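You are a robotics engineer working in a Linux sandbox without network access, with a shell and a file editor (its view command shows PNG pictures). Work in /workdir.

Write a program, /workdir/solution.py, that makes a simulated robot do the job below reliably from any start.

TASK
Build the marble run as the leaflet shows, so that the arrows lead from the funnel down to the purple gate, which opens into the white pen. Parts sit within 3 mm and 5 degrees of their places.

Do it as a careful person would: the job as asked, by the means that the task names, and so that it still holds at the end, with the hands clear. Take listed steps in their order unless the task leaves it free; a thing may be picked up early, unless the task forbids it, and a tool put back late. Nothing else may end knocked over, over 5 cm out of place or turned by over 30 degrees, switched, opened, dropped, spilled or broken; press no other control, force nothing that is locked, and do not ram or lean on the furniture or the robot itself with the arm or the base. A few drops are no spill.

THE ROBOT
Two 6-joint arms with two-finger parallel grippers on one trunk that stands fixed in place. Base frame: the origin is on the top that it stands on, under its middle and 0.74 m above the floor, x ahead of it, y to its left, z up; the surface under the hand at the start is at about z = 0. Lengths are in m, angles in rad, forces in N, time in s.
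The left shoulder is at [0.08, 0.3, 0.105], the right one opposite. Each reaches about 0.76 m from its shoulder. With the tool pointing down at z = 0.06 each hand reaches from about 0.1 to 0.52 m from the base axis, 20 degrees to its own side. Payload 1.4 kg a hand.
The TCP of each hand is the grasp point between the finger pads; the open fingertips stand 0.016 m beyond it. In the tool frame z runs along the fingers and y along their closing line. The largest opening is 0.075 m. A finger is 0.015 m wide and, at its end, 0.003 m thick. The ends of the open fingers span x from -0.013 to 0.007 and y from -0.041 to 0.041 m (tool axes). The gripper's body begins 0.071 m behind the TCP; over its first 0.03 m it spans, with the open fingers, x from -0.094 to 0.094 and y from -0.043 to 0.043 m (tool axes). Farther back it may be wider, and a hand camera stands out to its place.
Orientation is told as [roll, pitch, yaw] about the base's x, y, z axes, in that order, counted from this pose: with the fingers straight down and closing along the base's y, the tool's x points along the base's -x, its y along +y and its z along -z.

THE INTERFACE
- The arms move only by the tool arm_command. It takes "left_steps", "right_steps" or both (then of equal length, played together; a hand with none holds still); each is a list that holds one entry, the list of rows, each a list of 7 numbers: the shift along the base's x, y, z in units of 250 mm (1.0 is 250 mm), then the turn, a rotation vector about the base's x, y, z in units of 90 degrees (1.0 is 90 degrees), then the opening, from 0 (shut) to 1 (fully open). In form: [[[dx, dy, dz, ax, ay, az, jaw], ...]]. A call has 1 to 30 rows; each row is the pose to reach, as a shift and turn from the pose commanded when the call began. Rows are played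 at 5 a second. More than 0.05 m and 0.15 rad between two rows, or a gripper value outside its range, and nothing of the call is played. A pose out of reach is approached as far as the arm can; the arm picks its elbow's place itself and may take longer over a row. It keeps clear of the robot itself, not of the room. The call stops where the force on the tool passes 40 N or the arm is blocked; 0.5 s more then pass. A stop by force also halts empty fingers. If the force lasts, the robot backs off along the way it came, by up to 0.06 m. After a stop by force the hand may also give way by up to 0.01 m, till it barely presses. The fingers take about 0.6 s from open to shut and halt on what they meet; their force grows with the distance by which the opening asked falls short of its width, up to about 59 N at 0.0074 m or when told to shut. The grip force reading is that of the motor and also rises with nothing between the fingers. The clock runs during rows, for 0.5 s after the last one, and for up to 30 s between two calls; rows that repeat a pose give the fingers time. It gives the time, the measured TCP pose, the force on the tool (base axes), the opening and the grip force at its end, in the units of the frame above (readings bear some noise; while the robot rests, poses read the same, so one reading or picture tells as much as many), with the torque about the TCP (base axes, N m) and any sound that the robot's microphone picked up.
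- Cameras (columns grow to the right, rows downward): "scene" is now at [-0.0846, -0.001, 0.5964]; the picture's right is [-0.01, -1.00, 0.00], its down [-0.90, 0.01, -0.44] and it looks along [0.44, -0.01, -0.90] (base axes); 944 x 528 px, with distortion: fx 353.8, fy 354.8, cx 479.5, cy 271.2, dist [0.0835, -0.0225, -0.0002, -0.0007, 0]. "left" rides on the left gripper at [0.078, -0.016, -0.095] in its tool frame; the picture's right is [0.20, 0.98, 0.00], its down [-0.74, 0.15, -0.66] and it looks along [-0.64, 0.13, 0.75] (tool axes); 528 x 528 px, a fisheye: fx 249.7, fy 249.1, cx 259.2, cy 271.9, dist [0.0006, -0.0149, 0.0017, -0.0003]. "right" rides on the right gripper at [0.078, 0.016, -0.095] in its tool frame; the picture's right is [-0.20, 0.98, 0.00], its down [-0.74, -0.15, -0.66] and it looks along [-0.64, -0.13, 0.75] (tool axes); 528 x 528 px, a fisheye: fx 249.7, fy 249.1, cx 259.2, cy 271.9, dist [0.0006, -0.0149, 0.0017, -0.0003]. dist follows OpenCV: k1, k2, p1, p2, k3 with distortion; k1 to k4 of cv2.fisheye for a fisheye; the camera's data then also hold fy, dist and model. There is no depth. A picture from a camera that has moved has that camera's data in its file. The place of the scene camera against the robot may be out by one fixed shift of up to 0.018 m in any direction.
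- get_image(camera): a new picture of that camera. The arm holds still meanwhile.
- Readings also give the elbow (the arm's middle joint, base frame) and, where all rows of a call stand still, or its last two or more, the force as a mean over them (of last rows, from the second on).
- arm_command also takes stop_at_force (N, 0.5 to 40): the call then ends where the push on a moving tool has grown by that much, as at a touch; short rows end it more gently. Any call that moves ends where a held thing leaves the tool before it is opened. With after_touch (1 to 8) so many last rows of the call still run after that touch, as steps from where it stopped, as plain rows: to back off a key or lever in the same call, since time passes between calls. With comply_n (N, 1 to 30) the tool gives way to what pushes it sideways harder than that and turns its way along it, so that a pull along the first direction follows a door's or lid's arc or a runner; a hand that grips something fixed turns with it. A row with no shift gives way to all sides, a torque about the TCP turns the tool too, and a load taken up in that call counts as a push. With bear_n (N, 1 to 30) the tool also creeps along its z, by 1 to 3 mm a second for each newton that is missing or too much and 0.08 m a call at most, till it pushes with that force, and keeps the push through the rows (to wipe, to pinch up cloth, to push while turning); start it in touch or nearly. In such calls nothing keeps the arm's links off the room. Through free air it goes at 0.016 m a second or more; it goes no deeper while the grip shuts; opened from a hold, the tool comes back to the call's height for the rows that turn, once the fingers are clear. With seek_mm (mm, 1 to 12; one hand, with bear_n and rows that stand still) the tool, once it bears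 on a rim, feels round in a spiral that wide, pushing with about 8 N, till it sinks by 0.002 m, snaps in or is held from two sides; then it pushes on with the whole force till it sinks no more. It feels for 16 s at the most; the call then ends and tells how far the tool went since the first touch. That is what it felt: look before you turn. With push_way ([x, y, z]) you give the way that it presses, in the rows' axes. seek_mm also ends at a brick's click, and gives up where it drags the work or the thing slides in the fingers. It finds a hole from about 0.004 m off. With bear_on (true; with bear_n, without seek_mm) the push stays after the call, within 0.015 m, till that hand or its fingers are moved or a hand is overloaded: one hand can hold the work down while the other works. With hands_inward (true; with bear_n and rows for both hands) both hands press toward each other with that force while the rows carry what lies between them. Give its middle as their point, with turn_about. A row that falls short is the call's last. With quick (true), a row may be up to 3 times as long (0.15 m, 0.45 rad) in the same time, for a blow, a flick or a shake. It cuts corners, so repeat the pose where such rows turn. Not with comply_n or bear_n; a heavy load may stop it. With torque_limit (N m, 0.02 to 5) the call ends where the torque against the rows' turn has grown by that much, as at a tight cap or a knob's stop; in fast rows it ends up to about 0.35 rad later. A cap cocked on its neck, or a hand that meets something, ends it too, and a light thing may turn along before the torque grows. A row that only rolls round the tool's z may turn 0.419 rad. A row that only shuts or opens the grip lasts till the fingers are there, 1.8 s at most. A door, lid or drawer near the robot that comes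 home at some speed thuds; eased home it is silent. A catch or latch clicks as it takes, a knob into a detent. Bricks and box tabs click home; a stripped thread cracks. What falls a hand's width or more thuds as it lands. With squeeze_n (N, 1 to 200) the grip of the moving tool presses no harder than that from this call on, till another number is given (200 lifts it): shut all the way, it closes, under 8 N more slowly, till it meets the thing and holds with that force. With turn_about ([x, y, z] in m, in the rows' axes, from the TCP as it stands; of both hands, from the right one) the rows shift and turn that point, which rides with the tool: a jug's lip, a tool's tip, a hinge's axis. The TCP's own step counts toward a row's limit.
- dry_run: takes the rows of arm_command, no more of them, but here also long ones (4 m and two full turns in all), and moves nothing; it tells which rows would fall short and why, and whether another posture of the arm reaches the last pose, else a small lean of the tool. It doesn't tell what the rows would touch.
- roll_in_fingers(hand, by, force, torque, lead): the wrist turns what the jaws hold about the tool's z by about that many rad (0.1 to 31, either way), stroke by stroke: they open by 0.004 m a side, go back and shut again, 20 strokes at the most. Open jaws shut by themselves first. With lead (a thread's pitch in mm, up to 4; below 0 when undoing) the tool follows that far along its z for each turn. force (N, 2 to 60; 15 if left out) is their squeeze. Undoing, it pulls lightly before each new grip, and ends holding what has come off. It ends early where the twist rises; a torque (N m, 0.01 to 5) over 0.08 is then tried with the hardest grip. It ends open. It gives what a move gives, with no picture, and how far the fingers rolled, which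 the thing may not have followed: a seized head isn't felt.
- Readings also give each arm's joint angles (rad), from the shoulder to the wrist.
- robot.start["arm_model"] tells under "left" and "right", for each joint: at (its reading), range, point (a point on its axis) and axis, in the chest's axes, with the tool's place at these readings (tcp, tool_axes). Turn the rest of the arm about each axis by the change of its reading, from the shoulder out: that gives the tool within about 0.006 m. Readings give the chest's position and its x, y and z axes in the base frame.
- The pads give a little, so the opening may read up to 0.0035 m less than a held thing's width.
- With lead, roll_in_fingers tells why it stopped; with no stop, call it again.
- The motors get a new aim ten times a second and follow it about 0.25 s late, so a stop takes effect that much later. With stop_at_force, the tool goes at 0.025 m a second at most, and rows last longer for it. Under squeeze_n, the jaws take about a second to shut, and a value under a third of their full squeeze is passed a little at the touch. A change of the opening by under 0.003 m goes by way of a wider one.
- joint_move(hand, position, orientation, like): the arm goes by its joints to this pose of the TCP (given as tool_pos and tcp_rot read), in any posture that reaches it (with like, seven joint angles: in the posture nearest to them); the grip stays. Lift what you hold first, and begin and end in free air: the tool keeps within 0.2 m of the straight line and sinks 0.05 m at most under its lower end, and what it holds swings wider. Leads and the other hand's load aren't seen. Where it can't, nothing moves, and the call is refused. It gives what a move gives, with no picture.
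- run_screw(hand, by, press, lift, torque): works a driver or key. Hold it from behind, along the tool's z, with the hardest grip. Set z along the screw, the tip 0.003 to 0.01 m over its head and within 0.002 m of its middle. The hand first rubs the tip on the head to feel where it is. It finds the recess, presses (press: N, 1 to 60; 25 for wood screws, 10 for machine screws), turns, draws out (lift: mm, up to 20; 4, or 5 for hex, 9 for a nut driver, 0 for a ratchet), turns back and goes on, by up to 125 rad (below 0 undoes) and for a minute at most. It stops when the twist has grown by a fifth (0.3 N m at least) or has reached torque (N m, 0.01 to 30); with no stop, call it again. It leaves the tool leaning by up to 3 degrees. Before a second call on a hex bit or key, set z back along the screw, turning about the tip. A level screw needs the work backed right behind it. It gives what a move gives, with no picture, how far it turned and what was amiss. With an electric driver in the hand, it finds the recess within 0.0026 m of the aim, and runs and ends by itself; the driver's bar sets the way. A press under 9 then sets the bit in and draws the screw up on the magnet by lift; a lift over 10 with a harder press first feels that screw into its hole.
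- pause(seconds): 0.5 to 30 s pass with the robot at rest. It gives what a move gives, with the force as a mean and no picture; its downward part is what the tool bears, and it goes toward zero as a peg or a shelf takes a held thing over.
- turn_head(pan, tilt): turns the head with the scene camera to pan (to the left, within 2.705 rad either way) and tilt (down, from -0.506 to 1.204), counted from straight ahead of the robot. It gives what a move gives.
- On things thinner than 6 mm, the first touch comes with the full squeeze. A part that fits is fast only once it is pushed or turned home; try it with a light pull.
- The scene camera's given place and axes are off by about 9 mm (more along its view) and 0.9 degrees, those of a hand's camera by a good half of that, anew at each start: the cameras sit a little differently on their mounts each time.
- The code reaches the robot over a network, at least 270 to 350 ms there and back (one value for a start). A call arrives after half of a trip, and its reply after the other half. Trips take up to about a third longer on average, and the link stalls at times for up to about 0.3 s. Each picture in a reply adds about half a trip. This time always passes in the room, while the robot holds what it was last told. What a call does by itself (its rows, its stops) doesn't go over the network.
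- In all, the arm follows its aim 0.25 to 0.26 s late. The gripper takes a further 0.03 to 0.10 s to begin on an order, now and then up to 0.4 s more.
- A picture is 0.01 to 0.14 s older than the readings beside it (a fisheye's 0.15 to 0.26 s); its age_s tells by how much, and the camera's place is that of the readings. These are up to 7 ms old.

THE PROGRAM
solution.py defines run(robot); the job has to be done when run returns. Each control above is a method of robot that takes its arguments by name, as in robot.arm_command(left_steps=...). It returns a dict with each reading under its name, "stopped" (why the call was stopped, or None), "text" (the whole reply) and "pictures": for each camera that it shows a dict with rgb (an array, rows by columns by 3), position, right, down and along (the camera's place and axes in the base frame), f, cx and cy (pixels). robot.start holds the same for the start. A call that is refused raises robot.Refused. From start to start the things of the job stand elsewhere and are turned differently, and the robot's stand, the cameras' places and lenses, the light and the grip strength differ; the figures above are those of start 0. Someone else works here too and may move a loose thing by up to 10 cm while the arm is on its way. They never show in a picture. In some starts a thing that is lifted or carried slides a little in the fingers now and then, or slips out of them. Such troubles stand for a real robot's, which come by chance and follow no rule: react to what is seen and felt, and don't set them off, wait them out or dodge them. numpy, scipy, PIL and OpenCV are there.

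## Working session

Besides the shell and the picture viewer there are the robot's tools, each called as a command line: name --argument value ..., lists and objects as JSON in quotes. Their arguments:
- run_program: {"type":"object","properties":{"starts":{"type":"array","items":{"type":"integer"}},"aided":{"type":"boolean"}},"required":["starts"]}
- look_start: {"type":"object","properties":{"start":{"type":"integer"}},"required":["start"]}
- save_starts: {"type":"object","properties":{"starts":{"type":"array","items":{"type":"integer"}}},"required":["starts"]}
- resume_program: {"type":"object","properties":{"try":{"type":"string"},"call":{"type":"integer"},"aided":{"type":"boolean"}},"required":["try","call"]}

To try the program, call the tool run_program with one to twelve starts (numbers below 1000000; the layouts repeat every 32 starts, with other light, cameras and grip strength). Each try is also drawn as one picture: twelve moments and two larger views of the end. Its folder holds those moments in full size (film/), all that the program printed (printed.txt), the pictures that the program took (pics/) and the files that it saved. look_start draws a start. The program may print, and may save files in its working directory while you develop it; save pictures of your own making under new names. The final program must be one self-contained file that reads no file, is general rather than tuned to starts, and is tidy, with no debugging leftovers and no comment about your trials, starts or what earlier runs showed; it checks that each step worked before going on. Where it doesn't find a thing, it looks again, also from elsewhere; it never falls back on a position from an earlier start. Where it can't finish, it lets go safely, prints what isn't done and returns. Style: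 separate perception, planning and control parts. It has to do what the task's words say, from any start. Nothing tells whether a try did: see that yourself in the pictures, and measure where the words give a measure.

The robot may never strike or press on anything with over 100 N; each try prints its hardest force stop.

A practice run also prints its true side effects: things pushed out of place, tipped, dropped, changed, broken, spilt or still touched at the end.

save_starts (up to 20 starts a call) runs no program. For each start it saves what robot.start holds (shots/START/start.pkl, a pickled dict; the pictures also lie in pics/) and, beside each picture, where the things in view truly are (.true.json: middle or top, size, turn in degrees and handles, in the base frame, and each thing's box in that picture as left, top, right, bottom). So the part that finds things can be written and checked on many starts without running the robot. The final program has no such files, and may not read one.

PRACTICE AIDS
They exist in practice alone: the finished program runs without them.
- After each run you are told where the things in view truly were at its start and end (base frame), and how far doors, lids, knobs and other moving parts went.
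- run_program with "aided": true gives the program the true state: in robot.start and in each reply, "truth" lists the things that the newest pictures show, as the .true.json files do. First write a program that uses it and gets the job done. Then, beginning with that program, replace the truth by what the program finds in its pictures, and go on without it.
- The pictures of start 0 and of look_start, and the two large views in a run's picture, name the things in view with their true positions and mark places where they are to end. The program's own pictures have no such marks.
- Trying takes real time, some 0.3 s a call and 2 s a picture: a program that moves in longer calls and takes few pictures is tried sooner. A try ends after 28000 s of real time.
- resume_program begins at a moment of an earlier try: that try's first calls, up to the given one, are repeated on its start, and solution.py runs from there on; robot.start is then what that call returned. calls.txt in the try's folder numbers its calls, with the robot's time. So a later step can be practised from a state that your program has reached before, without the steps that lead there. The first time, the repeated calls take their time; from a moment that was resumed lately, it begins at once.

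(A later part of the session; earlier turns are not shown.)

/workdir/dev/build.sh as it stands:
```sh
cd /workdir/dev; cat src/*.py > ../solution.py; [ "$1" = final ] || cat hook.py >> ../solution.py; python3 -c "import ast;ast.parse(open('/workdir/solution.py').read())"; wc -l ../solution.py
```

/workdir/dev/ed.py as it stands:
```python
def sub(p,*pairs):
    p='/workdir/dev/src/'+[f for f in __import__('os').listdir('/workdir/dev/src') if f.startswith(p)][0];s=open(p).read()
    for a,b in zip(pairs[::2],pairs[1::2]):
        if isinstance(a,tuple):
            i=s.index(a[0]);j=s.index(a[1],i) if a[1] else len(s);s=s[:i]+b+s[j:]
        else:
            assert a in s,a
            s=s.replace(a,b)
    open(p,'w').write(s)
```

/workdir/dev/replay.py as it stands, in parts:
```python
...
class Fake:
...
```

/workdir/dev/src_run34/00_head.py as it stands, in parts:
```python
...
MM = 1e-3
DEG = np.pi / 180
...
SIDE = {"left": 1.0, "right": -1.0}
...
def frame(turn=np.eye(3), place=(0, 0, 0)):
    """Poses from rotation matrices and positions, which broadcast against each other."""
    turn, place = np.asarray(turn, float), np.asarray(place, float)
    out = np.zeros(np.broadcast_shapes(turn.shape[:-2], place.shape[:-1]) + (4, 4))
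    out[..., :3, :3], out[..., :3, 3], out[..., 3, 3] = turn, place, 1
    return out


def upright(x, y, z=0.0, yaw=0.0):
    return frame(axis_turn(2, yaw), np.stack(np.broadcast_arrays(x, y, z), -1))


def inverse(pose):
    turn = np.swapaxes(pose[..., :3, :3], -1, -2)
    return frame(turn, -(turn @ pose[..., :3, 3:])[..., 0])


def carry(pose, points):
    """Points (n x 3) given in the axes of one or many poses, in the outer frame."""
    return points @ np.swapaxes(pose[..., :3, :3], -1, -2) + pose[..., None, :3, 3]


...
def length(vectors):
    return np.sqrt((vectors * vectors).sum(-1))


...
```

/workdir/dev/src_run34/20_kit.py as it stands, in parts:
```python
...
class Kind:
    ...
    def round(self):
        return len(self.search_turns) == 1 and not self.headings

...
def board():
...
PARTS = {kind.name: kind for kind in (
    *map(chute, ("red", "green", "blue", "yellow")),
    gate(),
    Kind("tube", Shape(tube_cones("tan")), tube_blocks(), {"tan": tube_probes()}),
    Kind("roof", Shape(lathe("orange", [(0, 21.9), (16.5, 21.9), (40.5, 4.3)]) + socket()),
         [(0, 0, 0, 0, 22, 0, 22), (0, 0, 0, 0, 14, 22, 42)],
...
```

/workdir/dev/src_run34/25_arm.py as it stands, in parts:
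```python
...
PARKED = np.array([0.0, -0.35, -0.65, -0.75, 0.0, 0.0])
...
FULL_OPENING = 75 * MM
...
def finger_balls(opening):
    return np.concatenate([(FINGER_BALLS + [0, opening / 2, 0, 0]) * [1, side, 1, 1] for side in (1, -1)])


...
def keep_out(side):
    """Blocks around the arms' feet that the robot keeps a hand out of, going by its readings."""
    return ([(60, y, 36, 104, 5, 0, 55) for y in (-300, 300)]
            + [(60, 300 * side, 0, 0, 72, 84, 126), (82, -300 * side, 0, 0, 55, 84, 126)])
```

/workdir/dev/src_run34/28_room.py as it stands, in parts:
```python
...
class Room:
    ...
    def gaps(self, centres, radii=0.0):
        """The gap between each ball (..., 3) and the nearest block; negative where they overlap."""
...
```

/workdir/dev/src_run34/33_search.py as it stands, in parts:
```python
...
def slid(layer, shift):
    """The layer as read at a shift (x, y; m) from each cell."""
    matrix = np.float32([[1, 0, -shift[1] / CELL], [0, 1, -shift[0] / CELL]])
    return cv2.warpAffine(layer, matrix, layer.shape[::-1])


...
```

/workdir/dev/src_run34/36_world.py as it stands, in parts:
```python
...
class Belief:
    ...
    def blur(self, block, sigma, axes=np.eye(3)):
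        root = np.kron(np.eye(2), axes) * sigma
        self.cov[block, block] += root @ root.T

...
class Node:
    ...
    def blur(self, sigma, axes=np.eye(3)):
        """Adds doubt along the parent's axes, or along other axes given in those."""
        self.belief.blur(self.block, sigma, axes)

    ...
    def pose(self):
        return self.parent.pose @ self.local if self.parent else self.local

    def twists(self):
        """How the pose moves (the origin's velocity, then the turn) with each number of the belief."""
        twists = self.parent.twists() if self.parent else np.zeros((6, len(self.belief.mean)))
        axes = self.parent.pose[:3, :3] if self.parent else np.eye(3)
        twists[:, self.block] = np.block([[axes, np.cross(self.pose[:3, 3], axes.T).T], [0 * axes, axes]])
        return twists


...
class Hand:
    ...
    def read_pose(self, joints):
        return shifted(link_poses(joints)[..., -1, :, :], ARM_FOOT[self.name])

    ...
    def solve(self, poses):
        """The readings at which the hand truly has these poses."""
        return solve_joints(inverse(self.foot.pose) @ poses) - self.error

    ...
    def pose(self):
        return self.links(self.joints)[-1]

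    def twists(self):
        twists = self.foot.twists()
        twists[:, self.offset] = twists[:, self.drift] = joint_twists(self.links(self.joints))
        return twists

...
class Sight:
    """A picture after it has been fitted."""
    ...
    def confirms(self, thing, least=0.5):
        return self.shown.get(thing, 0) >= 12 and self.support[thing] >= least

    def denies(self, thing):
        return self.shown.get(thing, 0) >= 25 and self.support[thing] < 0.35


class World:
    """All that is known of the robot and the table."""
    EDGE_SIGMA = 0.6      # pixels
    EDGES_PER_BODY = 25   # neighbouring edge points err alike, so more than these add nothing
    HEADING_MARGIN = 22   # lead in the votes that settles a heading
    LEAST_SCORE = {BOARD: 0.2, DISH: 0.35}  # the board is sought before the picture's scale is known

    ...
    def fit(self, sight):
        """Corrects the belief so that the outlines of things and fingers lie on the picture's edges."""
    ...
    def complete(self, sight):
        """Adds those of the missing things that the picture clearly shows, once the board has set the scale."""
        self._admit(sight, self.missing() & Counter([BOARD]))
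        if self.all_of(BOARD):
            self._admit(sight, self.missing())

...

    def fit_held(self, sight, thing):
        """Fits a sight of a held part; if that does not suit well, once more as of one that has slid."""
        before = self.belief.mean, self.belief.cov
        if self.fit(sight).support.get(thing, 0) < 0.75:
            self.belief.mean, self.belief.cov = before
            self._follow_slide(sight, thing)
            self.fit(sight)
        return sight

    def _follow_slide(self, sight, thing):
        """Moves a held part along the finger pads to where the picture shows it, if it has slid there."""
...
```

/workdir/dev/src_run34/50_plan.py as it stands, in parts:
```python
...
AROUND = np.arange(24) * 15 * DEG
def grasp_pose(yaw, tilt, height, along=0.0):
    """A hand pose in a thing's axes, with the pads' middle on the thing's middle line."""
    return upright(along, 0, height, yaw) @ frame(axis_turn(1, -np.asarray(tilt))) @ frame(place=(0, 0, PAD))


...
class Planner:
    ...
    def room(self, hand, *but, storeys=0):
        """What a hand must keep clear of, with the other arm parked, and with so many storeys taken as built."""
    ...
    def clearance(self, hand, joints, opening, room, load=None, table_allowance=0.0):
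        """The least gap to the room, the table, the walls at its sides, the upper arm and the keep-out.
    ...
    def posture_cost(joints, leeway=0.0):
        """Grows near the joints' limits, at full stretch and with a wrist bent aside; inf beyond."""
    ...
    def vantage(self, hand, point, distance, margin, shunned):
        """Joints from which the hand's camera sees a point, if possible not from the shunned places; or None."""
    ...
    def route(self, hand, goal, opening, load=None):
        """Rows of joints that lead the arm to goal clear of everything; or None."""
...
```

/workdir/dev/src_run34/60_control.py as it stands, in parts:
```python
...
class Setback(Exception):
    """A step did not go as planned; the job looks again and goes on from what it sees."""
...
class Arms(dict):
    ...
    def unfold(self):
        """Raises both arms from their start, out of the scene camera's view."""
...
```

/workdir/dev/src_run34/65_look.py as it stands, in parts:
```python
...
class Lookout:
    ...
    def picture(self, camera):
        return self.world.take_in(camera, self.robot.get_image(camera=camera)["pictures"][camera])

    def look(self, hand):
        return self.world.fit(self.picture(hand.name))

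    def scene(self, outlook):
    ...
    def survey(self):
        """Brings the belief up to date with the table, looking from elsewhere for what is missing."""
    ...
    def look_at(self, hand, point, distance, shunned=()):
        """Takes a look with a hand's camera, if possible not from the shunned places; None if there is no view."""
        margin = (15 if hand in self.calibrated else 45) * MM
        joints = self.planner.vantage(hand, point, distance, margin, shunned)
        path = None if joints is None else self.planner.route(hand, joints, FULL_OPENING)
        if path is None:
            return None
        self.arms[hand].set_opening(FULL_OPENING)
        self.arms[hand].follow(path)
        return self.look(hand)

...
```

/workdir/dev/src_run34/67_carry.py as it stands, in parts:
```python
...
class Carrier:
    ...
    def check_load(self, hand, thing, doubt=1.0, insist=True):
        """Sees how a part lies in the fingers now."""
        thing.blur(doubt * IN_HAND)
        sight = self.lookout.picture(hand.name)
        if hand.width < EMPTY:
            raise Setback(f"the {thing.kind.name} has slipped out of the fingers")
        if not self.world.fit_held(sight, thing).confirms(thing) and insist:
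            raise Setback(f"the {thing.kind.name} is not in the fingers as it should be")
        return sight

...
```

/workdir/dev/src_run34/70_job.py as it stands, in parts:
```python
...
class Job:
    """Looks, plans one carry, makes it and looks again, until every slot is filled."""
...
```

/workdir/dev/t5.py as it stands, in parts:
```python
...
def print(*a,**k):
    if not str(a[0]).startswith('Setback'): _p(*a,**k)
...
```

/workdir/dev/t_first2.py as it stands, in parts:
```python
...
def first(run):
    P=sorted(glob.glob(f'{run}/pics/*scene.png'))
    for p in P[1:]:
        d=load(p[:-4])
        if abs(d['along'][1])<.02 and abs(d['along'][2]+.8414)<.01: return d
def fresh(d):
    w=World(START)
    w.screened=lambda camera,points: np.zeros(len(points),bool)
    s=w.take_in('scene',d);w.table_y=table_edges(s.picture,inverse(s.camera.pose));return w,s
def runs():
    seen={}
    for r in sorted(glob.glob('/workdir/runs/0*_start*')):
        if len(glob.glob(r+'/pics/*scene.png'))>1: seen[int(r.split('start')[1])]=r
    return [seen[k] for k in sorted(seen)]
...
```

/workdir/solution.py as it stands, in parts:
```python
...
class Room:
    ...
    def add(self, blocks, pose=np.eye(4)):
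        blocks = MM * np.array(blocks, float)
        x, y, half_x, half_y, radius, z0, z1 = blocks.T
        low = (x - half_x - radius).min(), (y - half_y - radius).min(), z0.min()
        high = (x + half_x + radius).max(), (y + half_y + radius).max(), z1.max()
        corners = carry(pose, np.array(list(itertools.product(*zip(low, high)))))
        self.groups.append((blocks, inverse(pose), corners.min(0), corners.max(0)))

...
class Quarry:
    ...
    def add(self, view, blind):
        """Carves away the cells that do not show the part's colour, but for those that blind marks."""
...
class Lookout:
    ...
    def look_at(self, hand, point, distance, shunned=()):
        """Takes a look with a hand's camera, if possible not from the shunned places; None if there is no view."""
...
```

```bash
cd /workdir/dev; cat src/25_arm.py | sed -n 1,98p; cat > t_cal2.py <<'EOF'
from replay import *
run=sys.argv[1];r=Fake(run);job=Job(r);w=job.world
job.arms.unfold();job.lookout.survey();P=job.planner;hand=w.hands['right']
point=np.array([.32,-.29,0]);distance=.1
yaw, tilt, back, aside = np.array(list(itertools.product(AROUND, np.arange(-40, 61, 10) * DEG, distance * np.array([1, 1.4, 2, 3]), (0, -1, 1)))).T
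poses = frame(place=point) @ grasp_pose(yaw, tilt, 0.0) @ upright(-0.15 * back, aside * (0.07 + 0.4 * back), back)
joints=hand.solve(poses);ok=np.isfinite(P.posture_cost(joints));joints=joints[ok];room=P.room(hand)
balls=hand.balls(joints,FULL_OPENING);g=room.gaps(balls[...,:3],balls[...,3])
print('room per ball max',(g.max(0)/MM).round()[:14],'all',g.min(1).max())
fingers=finger_balls(FULL_OPENING)
print('barred',P.keep_out['right'].gaps(carry(hand.read_pose(joints), fingers[:, :3]), fingers[:, 3]).min(-1).max())
print('heights',((balls[...,2]-balls[...,3]).max(0)/MM).round()[:14])
print('total',np.percentile(P.clearance(hand,joints,FULL_OPENING,room),[10,50,90,100])/MM)
EOF
python3 t_cal2.py 35_423
```

```text
# ======================================================================================
# Models: the arms
# ======================================================================================
# The hand's axes have z up the wrist, y along the closing line and x away from the camera.
# Joints are counted from the pose with the upper arm upright and the fingers down.

ARM_FOOT = {hand: np.array([0.06, 0.3 * SIDE[hand], 0.105]) for hand in HANDS}
LINKS = ((2, (0.02, 0, 0)), (1, (0, 0, 0.264)), (1, (0.245, 0, 0.06)), (1, (0, 0, -0.074)),
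         (0, (0, 0, 0)), (2, (-0.044, 0, -0.1663)))  # axis of the joint, then the link beyond it
JOINT_LOW = np.array([-2.58, -1.535, -1.536, -3.106, -1.535, -2.059])
JOINT_HIGH = np.array([2.58, 2.059, 1.483, -0.036, 1.535, 2.059])
STIFFNESS = np.array([80.0, 80.0, 80.0, 10.0, 10.0, 10.0])       # N m per rad
FRICTION_LAG = np.array([3.6, 10.5, 4.3, 3.8, 3.6, 4.0]) * 1e-3  # a joint stops this short of its aim
BACKLASH = np.array([2.2, 0.4, 0.3, 0.2, 0.75, 0.9]) * 1e-3
PARKED = np.array([0.0, -0.35, -0.65, -0.75, 0.0, 0.0])


def tool_pose(readings, hand):
    return frame(Rotation.from_euler("xyz", readings[hand + "_tcp_rot"]).as_matrix(), readings[hand + "_tool_pos"])


def link_poses(joints):
    """Poses (..., 7, 4, 4) of the six joints and the hand, from the arm's foot."""
    turn, place = np.broadcast_to(np.eye(3), joints.shape[:-1] + (3, 3)), np.zeros(joints.shape[:-1] + (3,))
    poses = []
    for (axis, link), angle in zip(LINKS, np.moveaxis(joints, -1, 0)):
        turn = turn @ axis_turn(axis, angle)
        poses.append(frame(turn, place))
        place = place + turn @ link
    return np.stack(poses + [frame(turn, place)], -3)


def solve_joints(pose):
    """The joints that give hand poses, from the arm's foot; nan where these are out of reach."""
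    (_, (offset, _, _)), (_, (_, _, upper)), (_, (run, _, rise)), (_, (_, _, drop)), _, (_, tool) = LINKS
    wrist = pose[..., :3, 3] - pose[..., :3, :3] @ tool
    swing = np.arctan2(wrist[..., 1], wrist[..., 0])
    turn = axis_turn(2, -swing) @ pose[..., :3, :3]
    pitch = np.arctan2(turn[..., 0, 2], turn[..., 2, 2])
    out = np.hypot(wrist[..., 0], wrist[..., 1]) - offset - drop * np.sin(pitch)
    up = wrist[..., 2] - drop * np.cos(pitch)
    fore = np.hypot(run, rise)
    with np.errstate(invalid="ignore"):
        bend = np.arccos((out * out + up * up - upper * upper - fore * fore) / (2 * upper * fore))
    shoulder = np.arctan2(out, up) - np.arctan2(fore * np.sin(bend), upper + fore * np.cos(bend))
    elbow = bend - np.arctan2(run, rise)
    return np.stack([swing, shoulder, elbow, pitch - shoulder - elbow, -np.arcsin(np.clip(turn[..., 1, 2], -1, 1)),
                     np.arctan2(turn[..., 1, 0], turn[..., 1, 1])], -1)


def joint_twists(poses):
    """Twists (6 x 6; the origin's velocity, then the turn) that the joints give to the hand."""
    axes = np.array([pose[:3, axis] for pose, (axis, _) in zip(poses, LINKS)])
    return np.r_[np.cross(poses[:6, :3, 3], axes).T, axes.T]


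def finger_shape(side):
    knee = [(27.4, 0, 13.8), (27.4, 2.5, 13.8), (-6.8, 0, 13.8), (-6.8, 7.1, 13.8)]
    tip = [(x, y, -13.8) for x in (-6.3, 5.8) for y in (0, 2.5)]
    root = [(31.1, 0, 20), (44.2, 0, 56), (44.2, 14, 56)] + [(-6.8, y, z) for y in (0, 22.5) for z in (51.4, 56)]
    return Shape([], [("black", MM * np.array(knee + end) * [1, side, 1]) for end in (tip, root)])


FULL_OPENING = 75 * MM
PAD = 4 * MM  # the middle of the pads lies this far beyond the TCP
PAD_GIVE = 1.5 * MM  # the opening reads this much less than a held width
FINGERS = {side: finger_shape(side) for side in (1, -1)}
GRIPPER_BODY = Shape(lathe("black", [(90, 32), (200, 32)], 44), [box("black", (-12, 80), (-62, 62), (50, 92))])

# Balls (x, y, z, radius; mm) that cover a finger, from its inner face, and the rest of the hand.
FINGER_BALLS = MM * np.array([(-4, 2, -13, 3), (4, 2, -13, 3), (-3, 3, -2, 4), (12, 3, -2, 4),
                              (-2, 4, 14, 5), (26, 4, 14, 5), (0, 8, 32, 8), (41, 7, 33, 8),
                              (3, 12, 55, 13), (30, 12, 55, 13), (58, 12, 53, 13), (84, 13, 59, 13)])
HAND_BALLS = MM * np.array([(x, y, 88, 21) for x in (8, 42, 76) for y in (-28, 0, 28)]
                           + [(44, 0, 125, 36), (44, 0, 166, 40), (-5, 0, 135, 18), (-45, 0, 120, 20)])
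CAMERA_BALL = MM * np.array([0, 0, -12, 25])  # in the camera's axes
NOMINAL_CAMERA_BALL = MM * np.array([-86, 0, 104, 40])  # in the hand's, wide enough for either side
ARM_BALLS = (  # joint, place in its axes, radius
    (3, (0.062, 0, -0.074), 0.043), (3, (0.015, 0, -0.01), 0.045), (2, (0.17, 0, 0.055), 0.04),
    (2, (0.09, 0, 0.045), 0.055), (2, (0, 0, 0), 0.06), (1, (0, 0, 0.18), 0.041), (1, (0, 0, 0.115), 0.033))
UPPER_ARM_RADIUS = 0.04


def finger_balls(opening):
    return np.concatenate([(FINGER_BALLS + [0, opening / 2, 0, 0]) * [1, side, 1, 1] for side in (1, -1)])


# The robot's own feet and camera mast, as blocks in the base frame.
ROBOT_BLOCKS = ([block for y in (-300, 300) for block in ((60, y, 36, 100, 0, 0, 8), (60, y, 0, 0, 40, 0, 145))]
                + [(5, 0, 0, 0, 52, 0, 50), (-10, 0, 15, 0, 30, 0, 250), (-45, 0, 45, 0, 40, 250, 700)])


def keep_out(side):
    """Blocks around the arms' feet that the robot keeps a hand out of, going by its readings."""
    return ([(60, y, 36, 104, 5, 0, 55) for y in (-300, 300)]
            + [(60, 300 * side, 0, 0, 72, 84, 126), (82, -300 * side, 0, 0, 55, 84, 126)])


room per ball max [60. 60. 60. 60. 60. 60. 42. 60. 60. 60. 60. 60. 60. 60.] all 0.04199999264818993
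barred 0.06
heights [335. 388. 389. 358. 309. 244. 187. 263. 263. 263. 269. 269. 269. 275.]
total [-4.57 37.29 41.82 42.  ]
```

```bash
cd /workdir/dev; cat > t_fit24.py <<'EOF'
from replay import *
run=sys.argv[1];at=int(sys.argv[2]);r=Fake(run);job=Job(r);w=job.world
fh=World.fit_held
def fh2(self,s,t):
    if r.i<at: return fh(self,s,t)
    hand=t.parent;before=self.belief.mean.copy(),self.belief.cov.copy();p0=hand.pose
    tw=hand.twists()-self.board.twists();P=hand.pose[:3,3];J=tw[:3]+np.cross(tw[3:].T,P).T
    print('rel sigma mm',np.sqrt(np.diag(J@before[1]@J.T))/MM,'deg',np.sqrt(np.diag(tw[3:]@before[1]@tw[3:].T))/DEG)
    rel0=inverse(self.board.pose)@hand.pose
    for k in (0,1,2,3,5,8):
        self.belief.mean,self.belief.cov=before[0].copy(),before[1].copy()
        self.belief.blur(hand.drift,k*hand.DRIFT)
        self.fit(s);rel=inverse(self.board.pose)@hand.pose
        print(k,{x.kind.name:round(float(s.support[x]),2) for x in s.shown if s.shown[x]>40},self.board.pose[:3,:3]@(rel-rel0)[:3,3]/MM)
    raise End
World.fit_held=fh2
try: job.run()
except End: pass
EOF
SRC=src_run34 python3 t_fit24.py 35_423 24
```

```text
rel sigma mm [2.98 2.09 3.17] deg [0.72 0.6  0.36]
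0 {'board': 0.42, 'yellow chute': 0.31, 'gate': 0.73, 'tube': 0.45} [ 3.98 -5.85  8.71]
1 {'board': 0.41, 'yellow chute': 0.32, 'gate': 0.73, 'tube': 0.42} [ 3.95 -5.72  8.52]
2 {'board': 0.4, 'yellow chute': 0.33, 'gate': 0.73, 'tube': 0.43} [ 4.02 -5.76  8.72]
3 {'board': 0.94, 'yellow chute': 0.8, 'gate': 0.73, 'tube': 0.97} [ 6.91 -5.44 -3.03]
5 {'board': 0.93, 'yellow chute': 0.81, 'gate': 0.73, 'tube': 0.97} [ 7.02 -5.5  -3.09]
8 {'board': 0.93, 'yellow chute': 0.82, 'gate': 0.73, 'tube': 0.97} [ 7.12 -5.55 -3.16]
```

```bash
cd /workdir/dev; ls -d src_run*; cat > t_retry.py <<'EOF'
from replay import *
run=sys.argv[1];r=Fake(run);job=Job(r);w=job.world
fit=World.fit;N=[0]
def overall(s):
    T=[t for t in s.shown if not isinstance(t.parent,Hand)];n=sum(s.shown[t] for t in T)
    return (sum(s.shown[t]*s.support[t] for t in T)/n if n>=25 else 1),n
def fit2(self,s):
    hand=s.camera.parent
    if not isinstance(hand,Hand): return fit(self,s)
    before=self.belief.mean.copy(),self.belief.cov.copy()
    fit(self,s);a,n=overall(s);N[0]+=1
    if a<.72:
        after=self.belief.mean,self.belief.cov;p=hand.pose
        self.belief.mean,self.belief.cov=before;self.belief.blur(hand.drift,4*hand.DRIFT)
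        s2=fit(self,Sight(s.picture,s.camera));b,_=overall(s2)
        print(run,r.i,hand.name[0],sys._getframe(1).f_code.co_name,sys._getframe(2).f_code.co_name,'%.2f -> %.2f n %d moved %.1f'%(a,b,n,length(hand.pose[:3,3]-p[:3,3])/MM),flush=True)
        self.belief.mean,self.belief.cov=after
    return s
World.fit=fit2
try: job.run()
except End as e: print(run,'end',e)
print(run,'fits',N[0])
EOF
( (for r in 35_423 35_192; do SRC=src_run34 python3 t_retry.py $r; done; for r in 32_149 32_150; do SRC=src_run32 python3 t_retry.py $r; done) > /tmp/b0.txt 2>&1 & (for r in 32_151 32_153 32_154 32_157; do SRC=src_run32 python3 t_retry.py $r; done) > /tmp/b1.txt 2>&1; wait ) ; cat /tmp/b0.txt /tmp/b1.txt
```

```text
src_run16
src_run19
src_run24
src_run25
src_run26
src_run27
src_run28
src_run29
src_run30
src_run31
src_run32
src_run33
src_run34
35_423 24 r fit_held check_load 0.40 -> 0.91 n 584 moved 12.4
35_423 24 r fit_held check_load 0.40 -> 0.91 n 584 moved 12.4
35_423 26 r fit_held check_load 0.36 -> 0.91 n 525 moved 11.6
35_423 26 r fit_held check_load 0.36 -> 0.91 n 525 moved 11.6
35_423 28 r fit_held check_load 0.39 -> 0.90 n 528 moved 11.5
35_423 28 r fit_held check_load 0.39 -> 0.90 n 528 moved 11.5
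35_423 30 r fit_held check_load 0.39 -> 0.91 n 531 moved 11.5
35_423 30 r fit_held check_load 0.39 -> 0.91 n 531 moved 11.5
35_423 33 r look lower_on 0.38 -> 0.90 n 519 moved 11.4
35_423 36 r fit_held check_load 0.37 -> 0.89 n 523 moved 11.1
35_423 36 r fit_held check_load 0.37 -> 0.89 n 523 moved 11.1
35_423 38 r fit_held check_load 0.39 -> 0.90 n 528 moved 11.2
35_423 38 r fit_held check_load 0.39 -> 0.90 n 528 moved 11.2
35_423 40 r fit_held check_load 0.37 -> 0.89 n 525 moved 11.1
35_423 40 r fit_held check_load 0.37 -> 0.89 n 525 moved 11.1
35_423 43 r look lower_on 0.35 -> 0.91 n 529 moved 11.7
35_423 46 r fit_held check_load 0.37 -> 0.91 n 522 moved 11.2
35_423 46 r fit_held check_load 0.37 -> 0.91 n 522 moved 11.2
35_423 49 r look lower_on 0.36 -> 0.89 n 460 moved 11.2
35_423 52 r fit_held check_load 0.37 -> 0.86 n 516 moved 11.1
35_423 52 r fit_held check_load 0.37 -> 0.86 n 516 moved 11.1
35_423 55 r look lower_on 0.36 -> 0.89 n 460 moved 11.3
35_423 58 r fit_held check_load 0.35 -> 0.86 n 517 moved 11.1
35_423 58 r fit_held check_load 0.35 -> 0.86 n 517 moved 11.1
35_423 61 r look lower_on 0.37 -> 0.91 n 454 moved 10.7
35_423 64 r fit_held check_load 0.37 -> 0.86 n 517 moved 10.7
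35_423 64 r fit_held check_load 0.37 -> 0.86 n 517 moved 10.7
35_423 67 r look lower_on 0.36 -> 0.89 n 454 moved 10.9
Setback: the gate would not go on to its spigot.
35_423 92 r fit_held check_load 0.63 -> 0.91 n 527 moved 1.1
35_423 120 l fit_held check_load 0.68 -> 0.68 n 362 moved 0.7
35_423 126 l look lower_on 0.71 -> 0.70 n 314 moved 0.1
Setback: the gate is not to be seen where it was.
Setback: the left arm stopped short: stopped in row 10 (left hand): the held thing left the tool; the commanded pose is now the measured one.
The marble run is built.
35_423 fits 187
35_192 22 r look take 0.62 -> 0.62 n 605 moved 0.4
35_192 22 r _admit complete 0.71 -> 0.85 n 792 moved 0.2
Setback: the tube is not to be seen where it was.
35_192 101 r fit_held check_load 0.64 -> 0.78 n 432 moved 0.6
35_192 101 r fit_held check_load 0.64 -> 0.78 n 432 moved 0.6
35_192 105 r look lower_on 0.71 -> 0.77 n 300 moved 0.4
The marble run is built.
35_192 fits 130
32_149 210 r fit_held check_load 0.62 -> 0.66 n 245 moved 0.8
32_149 212 r fit_held check_load 0.71 -> 0.69 n 136 moved 0.4
32_149 282 l fit_held check_load 0.67 -> 0.64 n 94 moved 1.3
32_149 298 r look take 0.22 -> 0.25 n 261 moved 2.5
32_149 298 r complete disbelieve 0.45 -> 0.88 n 422 moved 2.3
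Setback: the funnel is not to be seen where it was.
The marble run is built.
32_149 fits 121
32_150 255 r look look_at 0.39 -> 0.39 n 523 moved 0.1
32_150 255 r complete disbelieve 0.57 -> 0.86 n 789 moved 0.2
Setback: the yellow chute is not to be seen where it was.
The marble run is built.
32_150 fits 131
32_151 445 r fit_held check_load 0.67 -> 0.69 n 412 moved 1.4
The marble run is built.
32_151 fits 147
32_153 23 l look look_at 0.72 -> 0.71 n 692 moved 0.1
The marble run is built.
32_153 fits 116
32_154 279 l look take 0.27 -> 0.28 n 221 moved 1.5
32_154 279 l complete disbelieve 0.49 -> 0.97 n 316 moved 0.6
Setback: the tube is not to be seen where it was.
The tube is no longer where it was.
32_154 315 r fit_held check_load 0.64 -> 0.61 n 141 moved 0.2
32_154 376 r look take 0.71 -> 0.81 n 246 moved 1.1
The marble run is built.
32_154 fits 129
The marble run is built.
32_157 fits 103
```

```bash
cd /workdir/dev; diff -rq src src_run34; python3 - <<'EOF'
from ed import sub
sub('36','''    def denies(self, thing):
        return self.shown.get(thing, 0) >= 25 and self.support[thing] < 0.35
''','''    def denies(self, thing):
        return self.shown.get(thing, 0) >= 25 and self.support[thing] < 0.35

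    @property
    def agreement(self):
        """The support of all that stands on the table, taken together."""
        standing = [thing for thing in self.shown if not isinstance(thing.parent, Hand)]
        count = sum(self.shown[thing] for thing in standing)
        return sum(self.shown[thing] * self.support[thing] for thing in standing) / count if count >= 25 else 1.0
''','''    def fit_held(self, sight, thing):
        """Fits a sight of a held part; if that does not suit well, once more as of one that has slid."""
        before = self.belief.mean, self.belief.cov
        if self.fit(sight).support.get(thing, 0) < 0.75:
            self.belief.mean, self.belief.cov = before
            self._follow_slide(sight, thing)
            self.fit(sight)
        return sight
''','''    def fit_close(self, sight):
        """Fits a sight from a hand; if that suits badly, tries whether the hand is farther off than it seemed."""
        belief, hand = self.belief, sight.camera.parent
        before = belief.mean.copy(), belief.cov.copy()
        if self.fit(sight).agreement < 0.7:
            after = belief.mean, belief.cov
            belief.mean, belief.cov = before
            belief.blur(hand.drift, 4 * hand.DRIFT)
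            second = self.fit(Sight(sight.picture, sight.camera))
            if second.agreement > sight.agreement + 0.15:
                return second
            belief.mean, belief.cov = after
        return sight

    def fit_held(self, sight, thing):
        """Fits a sight of a held part; if that does not suit well, once more as of one that has slid."""
        before = self.belief.mean.copy(), self.belief.cov.copy()
        sight = self.fit_close(sight)
        if sight.support.get(thing, 0) < 0.75:
            self.belief.mean, self.belief.cov = before
            self._follow_slide(sight, thing)
            sight = self.fit_close(sight)
        return sight

''' .rstrip('\n')+'\n')
sub('65','''        return self.world.fit(self.picture(hand.name))
''','''        return self.world.fit_close(self.picture(hand.name))
''','''        margin = (15 if hand in self.calibrated else 45) * MM
''','''        margin = (15 if hand in self.calibrated else 35) * MM
''')
sub('67','''        if not self.world.fit_held(sight, thing).confirms(thing) and insist:
            raise Setback(f"the {thing.kind.name} is not in the fingers as it should be")
''','''        sight = self.world.fit_held(sight, thing)
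        if insist and not sight.confirms(thing):
            raise Setback(f"the {thing.kind.name} is not in the fingers as it should be")
''')
EOF
cat > t_cal3.py <<'EOF'
"""how many calibration vantages exist, on the first picture of many runs"""
from t_first2 import *
for run in runs()[-44::3]:
    d=first(run);w,s=fresh(d);w.complete(s);P=Planner(w);out=[]
    for hand in w.hands.values():
        hand.joints=PARKED.copy()
    for hand in w.hands.values():
        parts = sorted((t for t in w.things if t.kind in PARTS.values()),key=lambda t: length(t.pose[:2, 3] - [0.32, 0.2 * SIDE[hand.name]]))
        E=[];row=[]
        for t in parts[:1]+[w.board]+parts[1:3]:
            j=P.vantage(hand,t.pose[:3,3],.1,35*MM,E)
            if j is None: row.append('none');continue
            p=P.route(hand,j,FULL_OPENING);hand.joints=j;E.append(hand.camera.pose[:3,3])
            row.append('z%.0f/%s'%(hand.pose[2,3]/MM,None if p is None else len(p)))
        hand.joints=PARKED.copy();out.append(row)
    print(run[-12:],out,flush=True)
EOF
timeout 500 python3 t_cal3.py
```

```text
029_start100 [['z100/19', 'z104/7', 'z100/9', 'z100/6'], ['z104/26', 'z97/16', 'z103/18', 'z105/25']]
029_start103 [['z100/18', 'z100/11', 'z104/14', 'z105/13'], ['z104/17', 'z100/9', 'z105/13', 'z104/13']]
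030_start128 [['z104/18', 'z103/17', 'z104/15', 'z104/6'], ['z104/18', 'z93/11', 'z105/14', 'z100/25']]
030_start131 [['z104/19', 'z98/15', 'z104/21', 'z105/15'], ['z104/18', 'z104/7', 'z104/9', 'z104/15']]
031_start140 [['z104/19', 'z100/10', 'z105/16', 'z103/27'], ['z104/18', 'z104/7', 'z104/15', 'z104/6']]
031_start143 [['z105/19', 'z104/19', 'z104/6', 'z105/8'], ['z104/19', 'z83/11', 'z105/17', 'z104/15']]
031_start146 [['z105/21', 'z104/17', 'z104/17', 'z104/14'], ['z104/18', 'z93/11', 'z104/16', 'z105/27']]
032_start149 [['z100/19', 'z104/8', 'z104/10', 'z105/11'], ['z104/18', 'z100/11', 'z83/15', 'z105/8']]
032_start152 [['z104/18', 'z100/11', 'z105/15', 'z100/23'], ['z105/19', 'z104/9', 'z104/16', 'z100/6']]
032_start155 [['z104/20', 'z98/17', 'z100/19', 'z105/13'], ['z104/17', 'z104/7', 'z104/13', 'z105/10']]
032_start158 [['z104/18', 'z100/10', 'z104/17', 'z104/15'], ['z104/17', 'z104/10', 'z93/15', 'z83/7']]
035_start192 [['z104/18', 'z103/17', 'z104/15', 'z104/6'], ['z104/17', 'z100/11', 'z105/14', 'z100/21']]
033_start291 [['z104/19', 'z98/14', 'z105/29', 'z104/13'], ['z104/18', 'z104/7', 'z100/10', 'z104/16']]
033_start390 [['z104/18', 'z83/12', 'z105/13', 'z100/17'], ['z104/18', 'z105/19', 'z104/17', 'z104/16']]
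033_start489 [['z100/18', 'z100/6', 'z105/9', 'z105/16'], ['z104/18', 'z83/14', 'z105/17', 'z100/23']]
```

```bash
cd /workdir/dev; python3 - <<'EOF'
from ed import sub
sub('65','''                self.look_at(hand, thing.pose[:3, 3], 0.1, earlier)
                earlier.append(hand.camera.pose[:3, 3])
            self.calibrated.add(hand)
''','''                if self.look_at(hand, thing.pose[:3, 3], 0.1, earlier):
                    earlier.append(hand.camera.pose[:3, 3])
            if not earlier:
                raise Setback(f"the {hand.name} hand finds no view of the table")
            self.calibrated.add(hand)
''')
EOF
diff -r src_run34 src; bash build.sh final; python3 lint.py; awk 'length>120' ../solution.py | wc -l; grep -n "pickle\|open(" ../solution.py; cp -r src src_run36
cat > t_smoke.py <<'EOF'
from replay import *
r=Fake('35_423');job=Job(r);w=job.world
job.lookout.calibrated=set(w.hands.values())
fc=World.fit_close
def fc2(self,s):
    s=fc(self,s);print(r.i,'agreement %.2f'%s.agreement)
    if r.i>=24: raise End
    return s
World.fit_close=fc2
try: job.run()
except End as e: print('end',e)
EOF
python3 t_smoke.py
```

```text
diff -r src_run34/36_world.py src/36_world.py
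193a194,200
>     @property
>     def agreement(self):
>         """The support of all that stands on the table, taken together."""
>         standing = [thing for thing in self.shown if not isinstance(thing.parent, Hand)]
>         count = sum(self.shown[thing] for thing in standing)
>         return sum(self.shown[thing] * self.support[thing] for thing in standing) / count if count >= 25 else 1.0
> 
495a503,516
>     def fit_close(self, sight):
>         """Fits a sight from a hand; if that suits badly, tries whether the hand is farther off than it seemed."""
>         belief, hand = self.belief, sight.camera.parent
>         before = belief.mean.copy(), belief.cov.copy()
>         if self.fit(sight).agreement < 0.7:
>             after = belief.mean, belief.cov
>             belief.mean, belief.cov = before
>             belief.blur(hand.drift, 4 * hand.DRIFT)
>             second = self.fit(Sight(sight.picture, sight.camera))
>             if second.agreement > sight.agreement + 0.15:
>                 return second
>             belief.mean, belief.cov = after
>         return sight
> 
498,499c519,521
<         before = self.belief.mean, self.belief.cov
<         if self.fit(sight).support.get(thing, 0) < 0.75:
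---
>         before = self.belief.mean.copy(), self.belief.cov.copy()
>         sight = self.fit_close(sight)
>         if sight.support.get(thing, 0) < 0.75:
502c524
<             self.fit(sight)
---
>             sight = self.fit_close(sight)
diff -r src_run34/65_look.py src/65_look.py
23c23
<         return self.world.fit(self.picture(hand.name))
---
>         return self.world.fit_close(self.picture(hand.name))
149c149
<         margin = (15 if hand in self.calibrated else 45) * MM
---
>         margin = (15 if hand in self.calibrated else 35) * MM
165,166c165,168
<                 self.look_at(hand, thing.pose[:3, 3], 0.1, earlier)
<                 earlier.append(hand.camera.pose[:3, 3])
---
>                 if self.look_at(hand, thing.pose[:3, 3], 0.1, earlier):
>                     earlier.append(hand.camera.pose[:3, 3])
>             if not earlier:
>                 raise Setback(f"the {hand.name} hand finds no view of the table")
diff -r src_run34/67_carry.py src/67_carry.py
97c97,98
<         if not self.world.fit_held(sight, thing).confirms(thing) and insist:
---
>         sight = self.world.fit_held(sight, thing)
>         if insist and not sight.confirms(thing):
2677 ../solution.py
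unused def __str__
unused def __len__
0
10 agreement 0.91
14 agreement 0.93
17 agreement 0.94
21 agreement 0.95
24 agreement 0.91
end 
```

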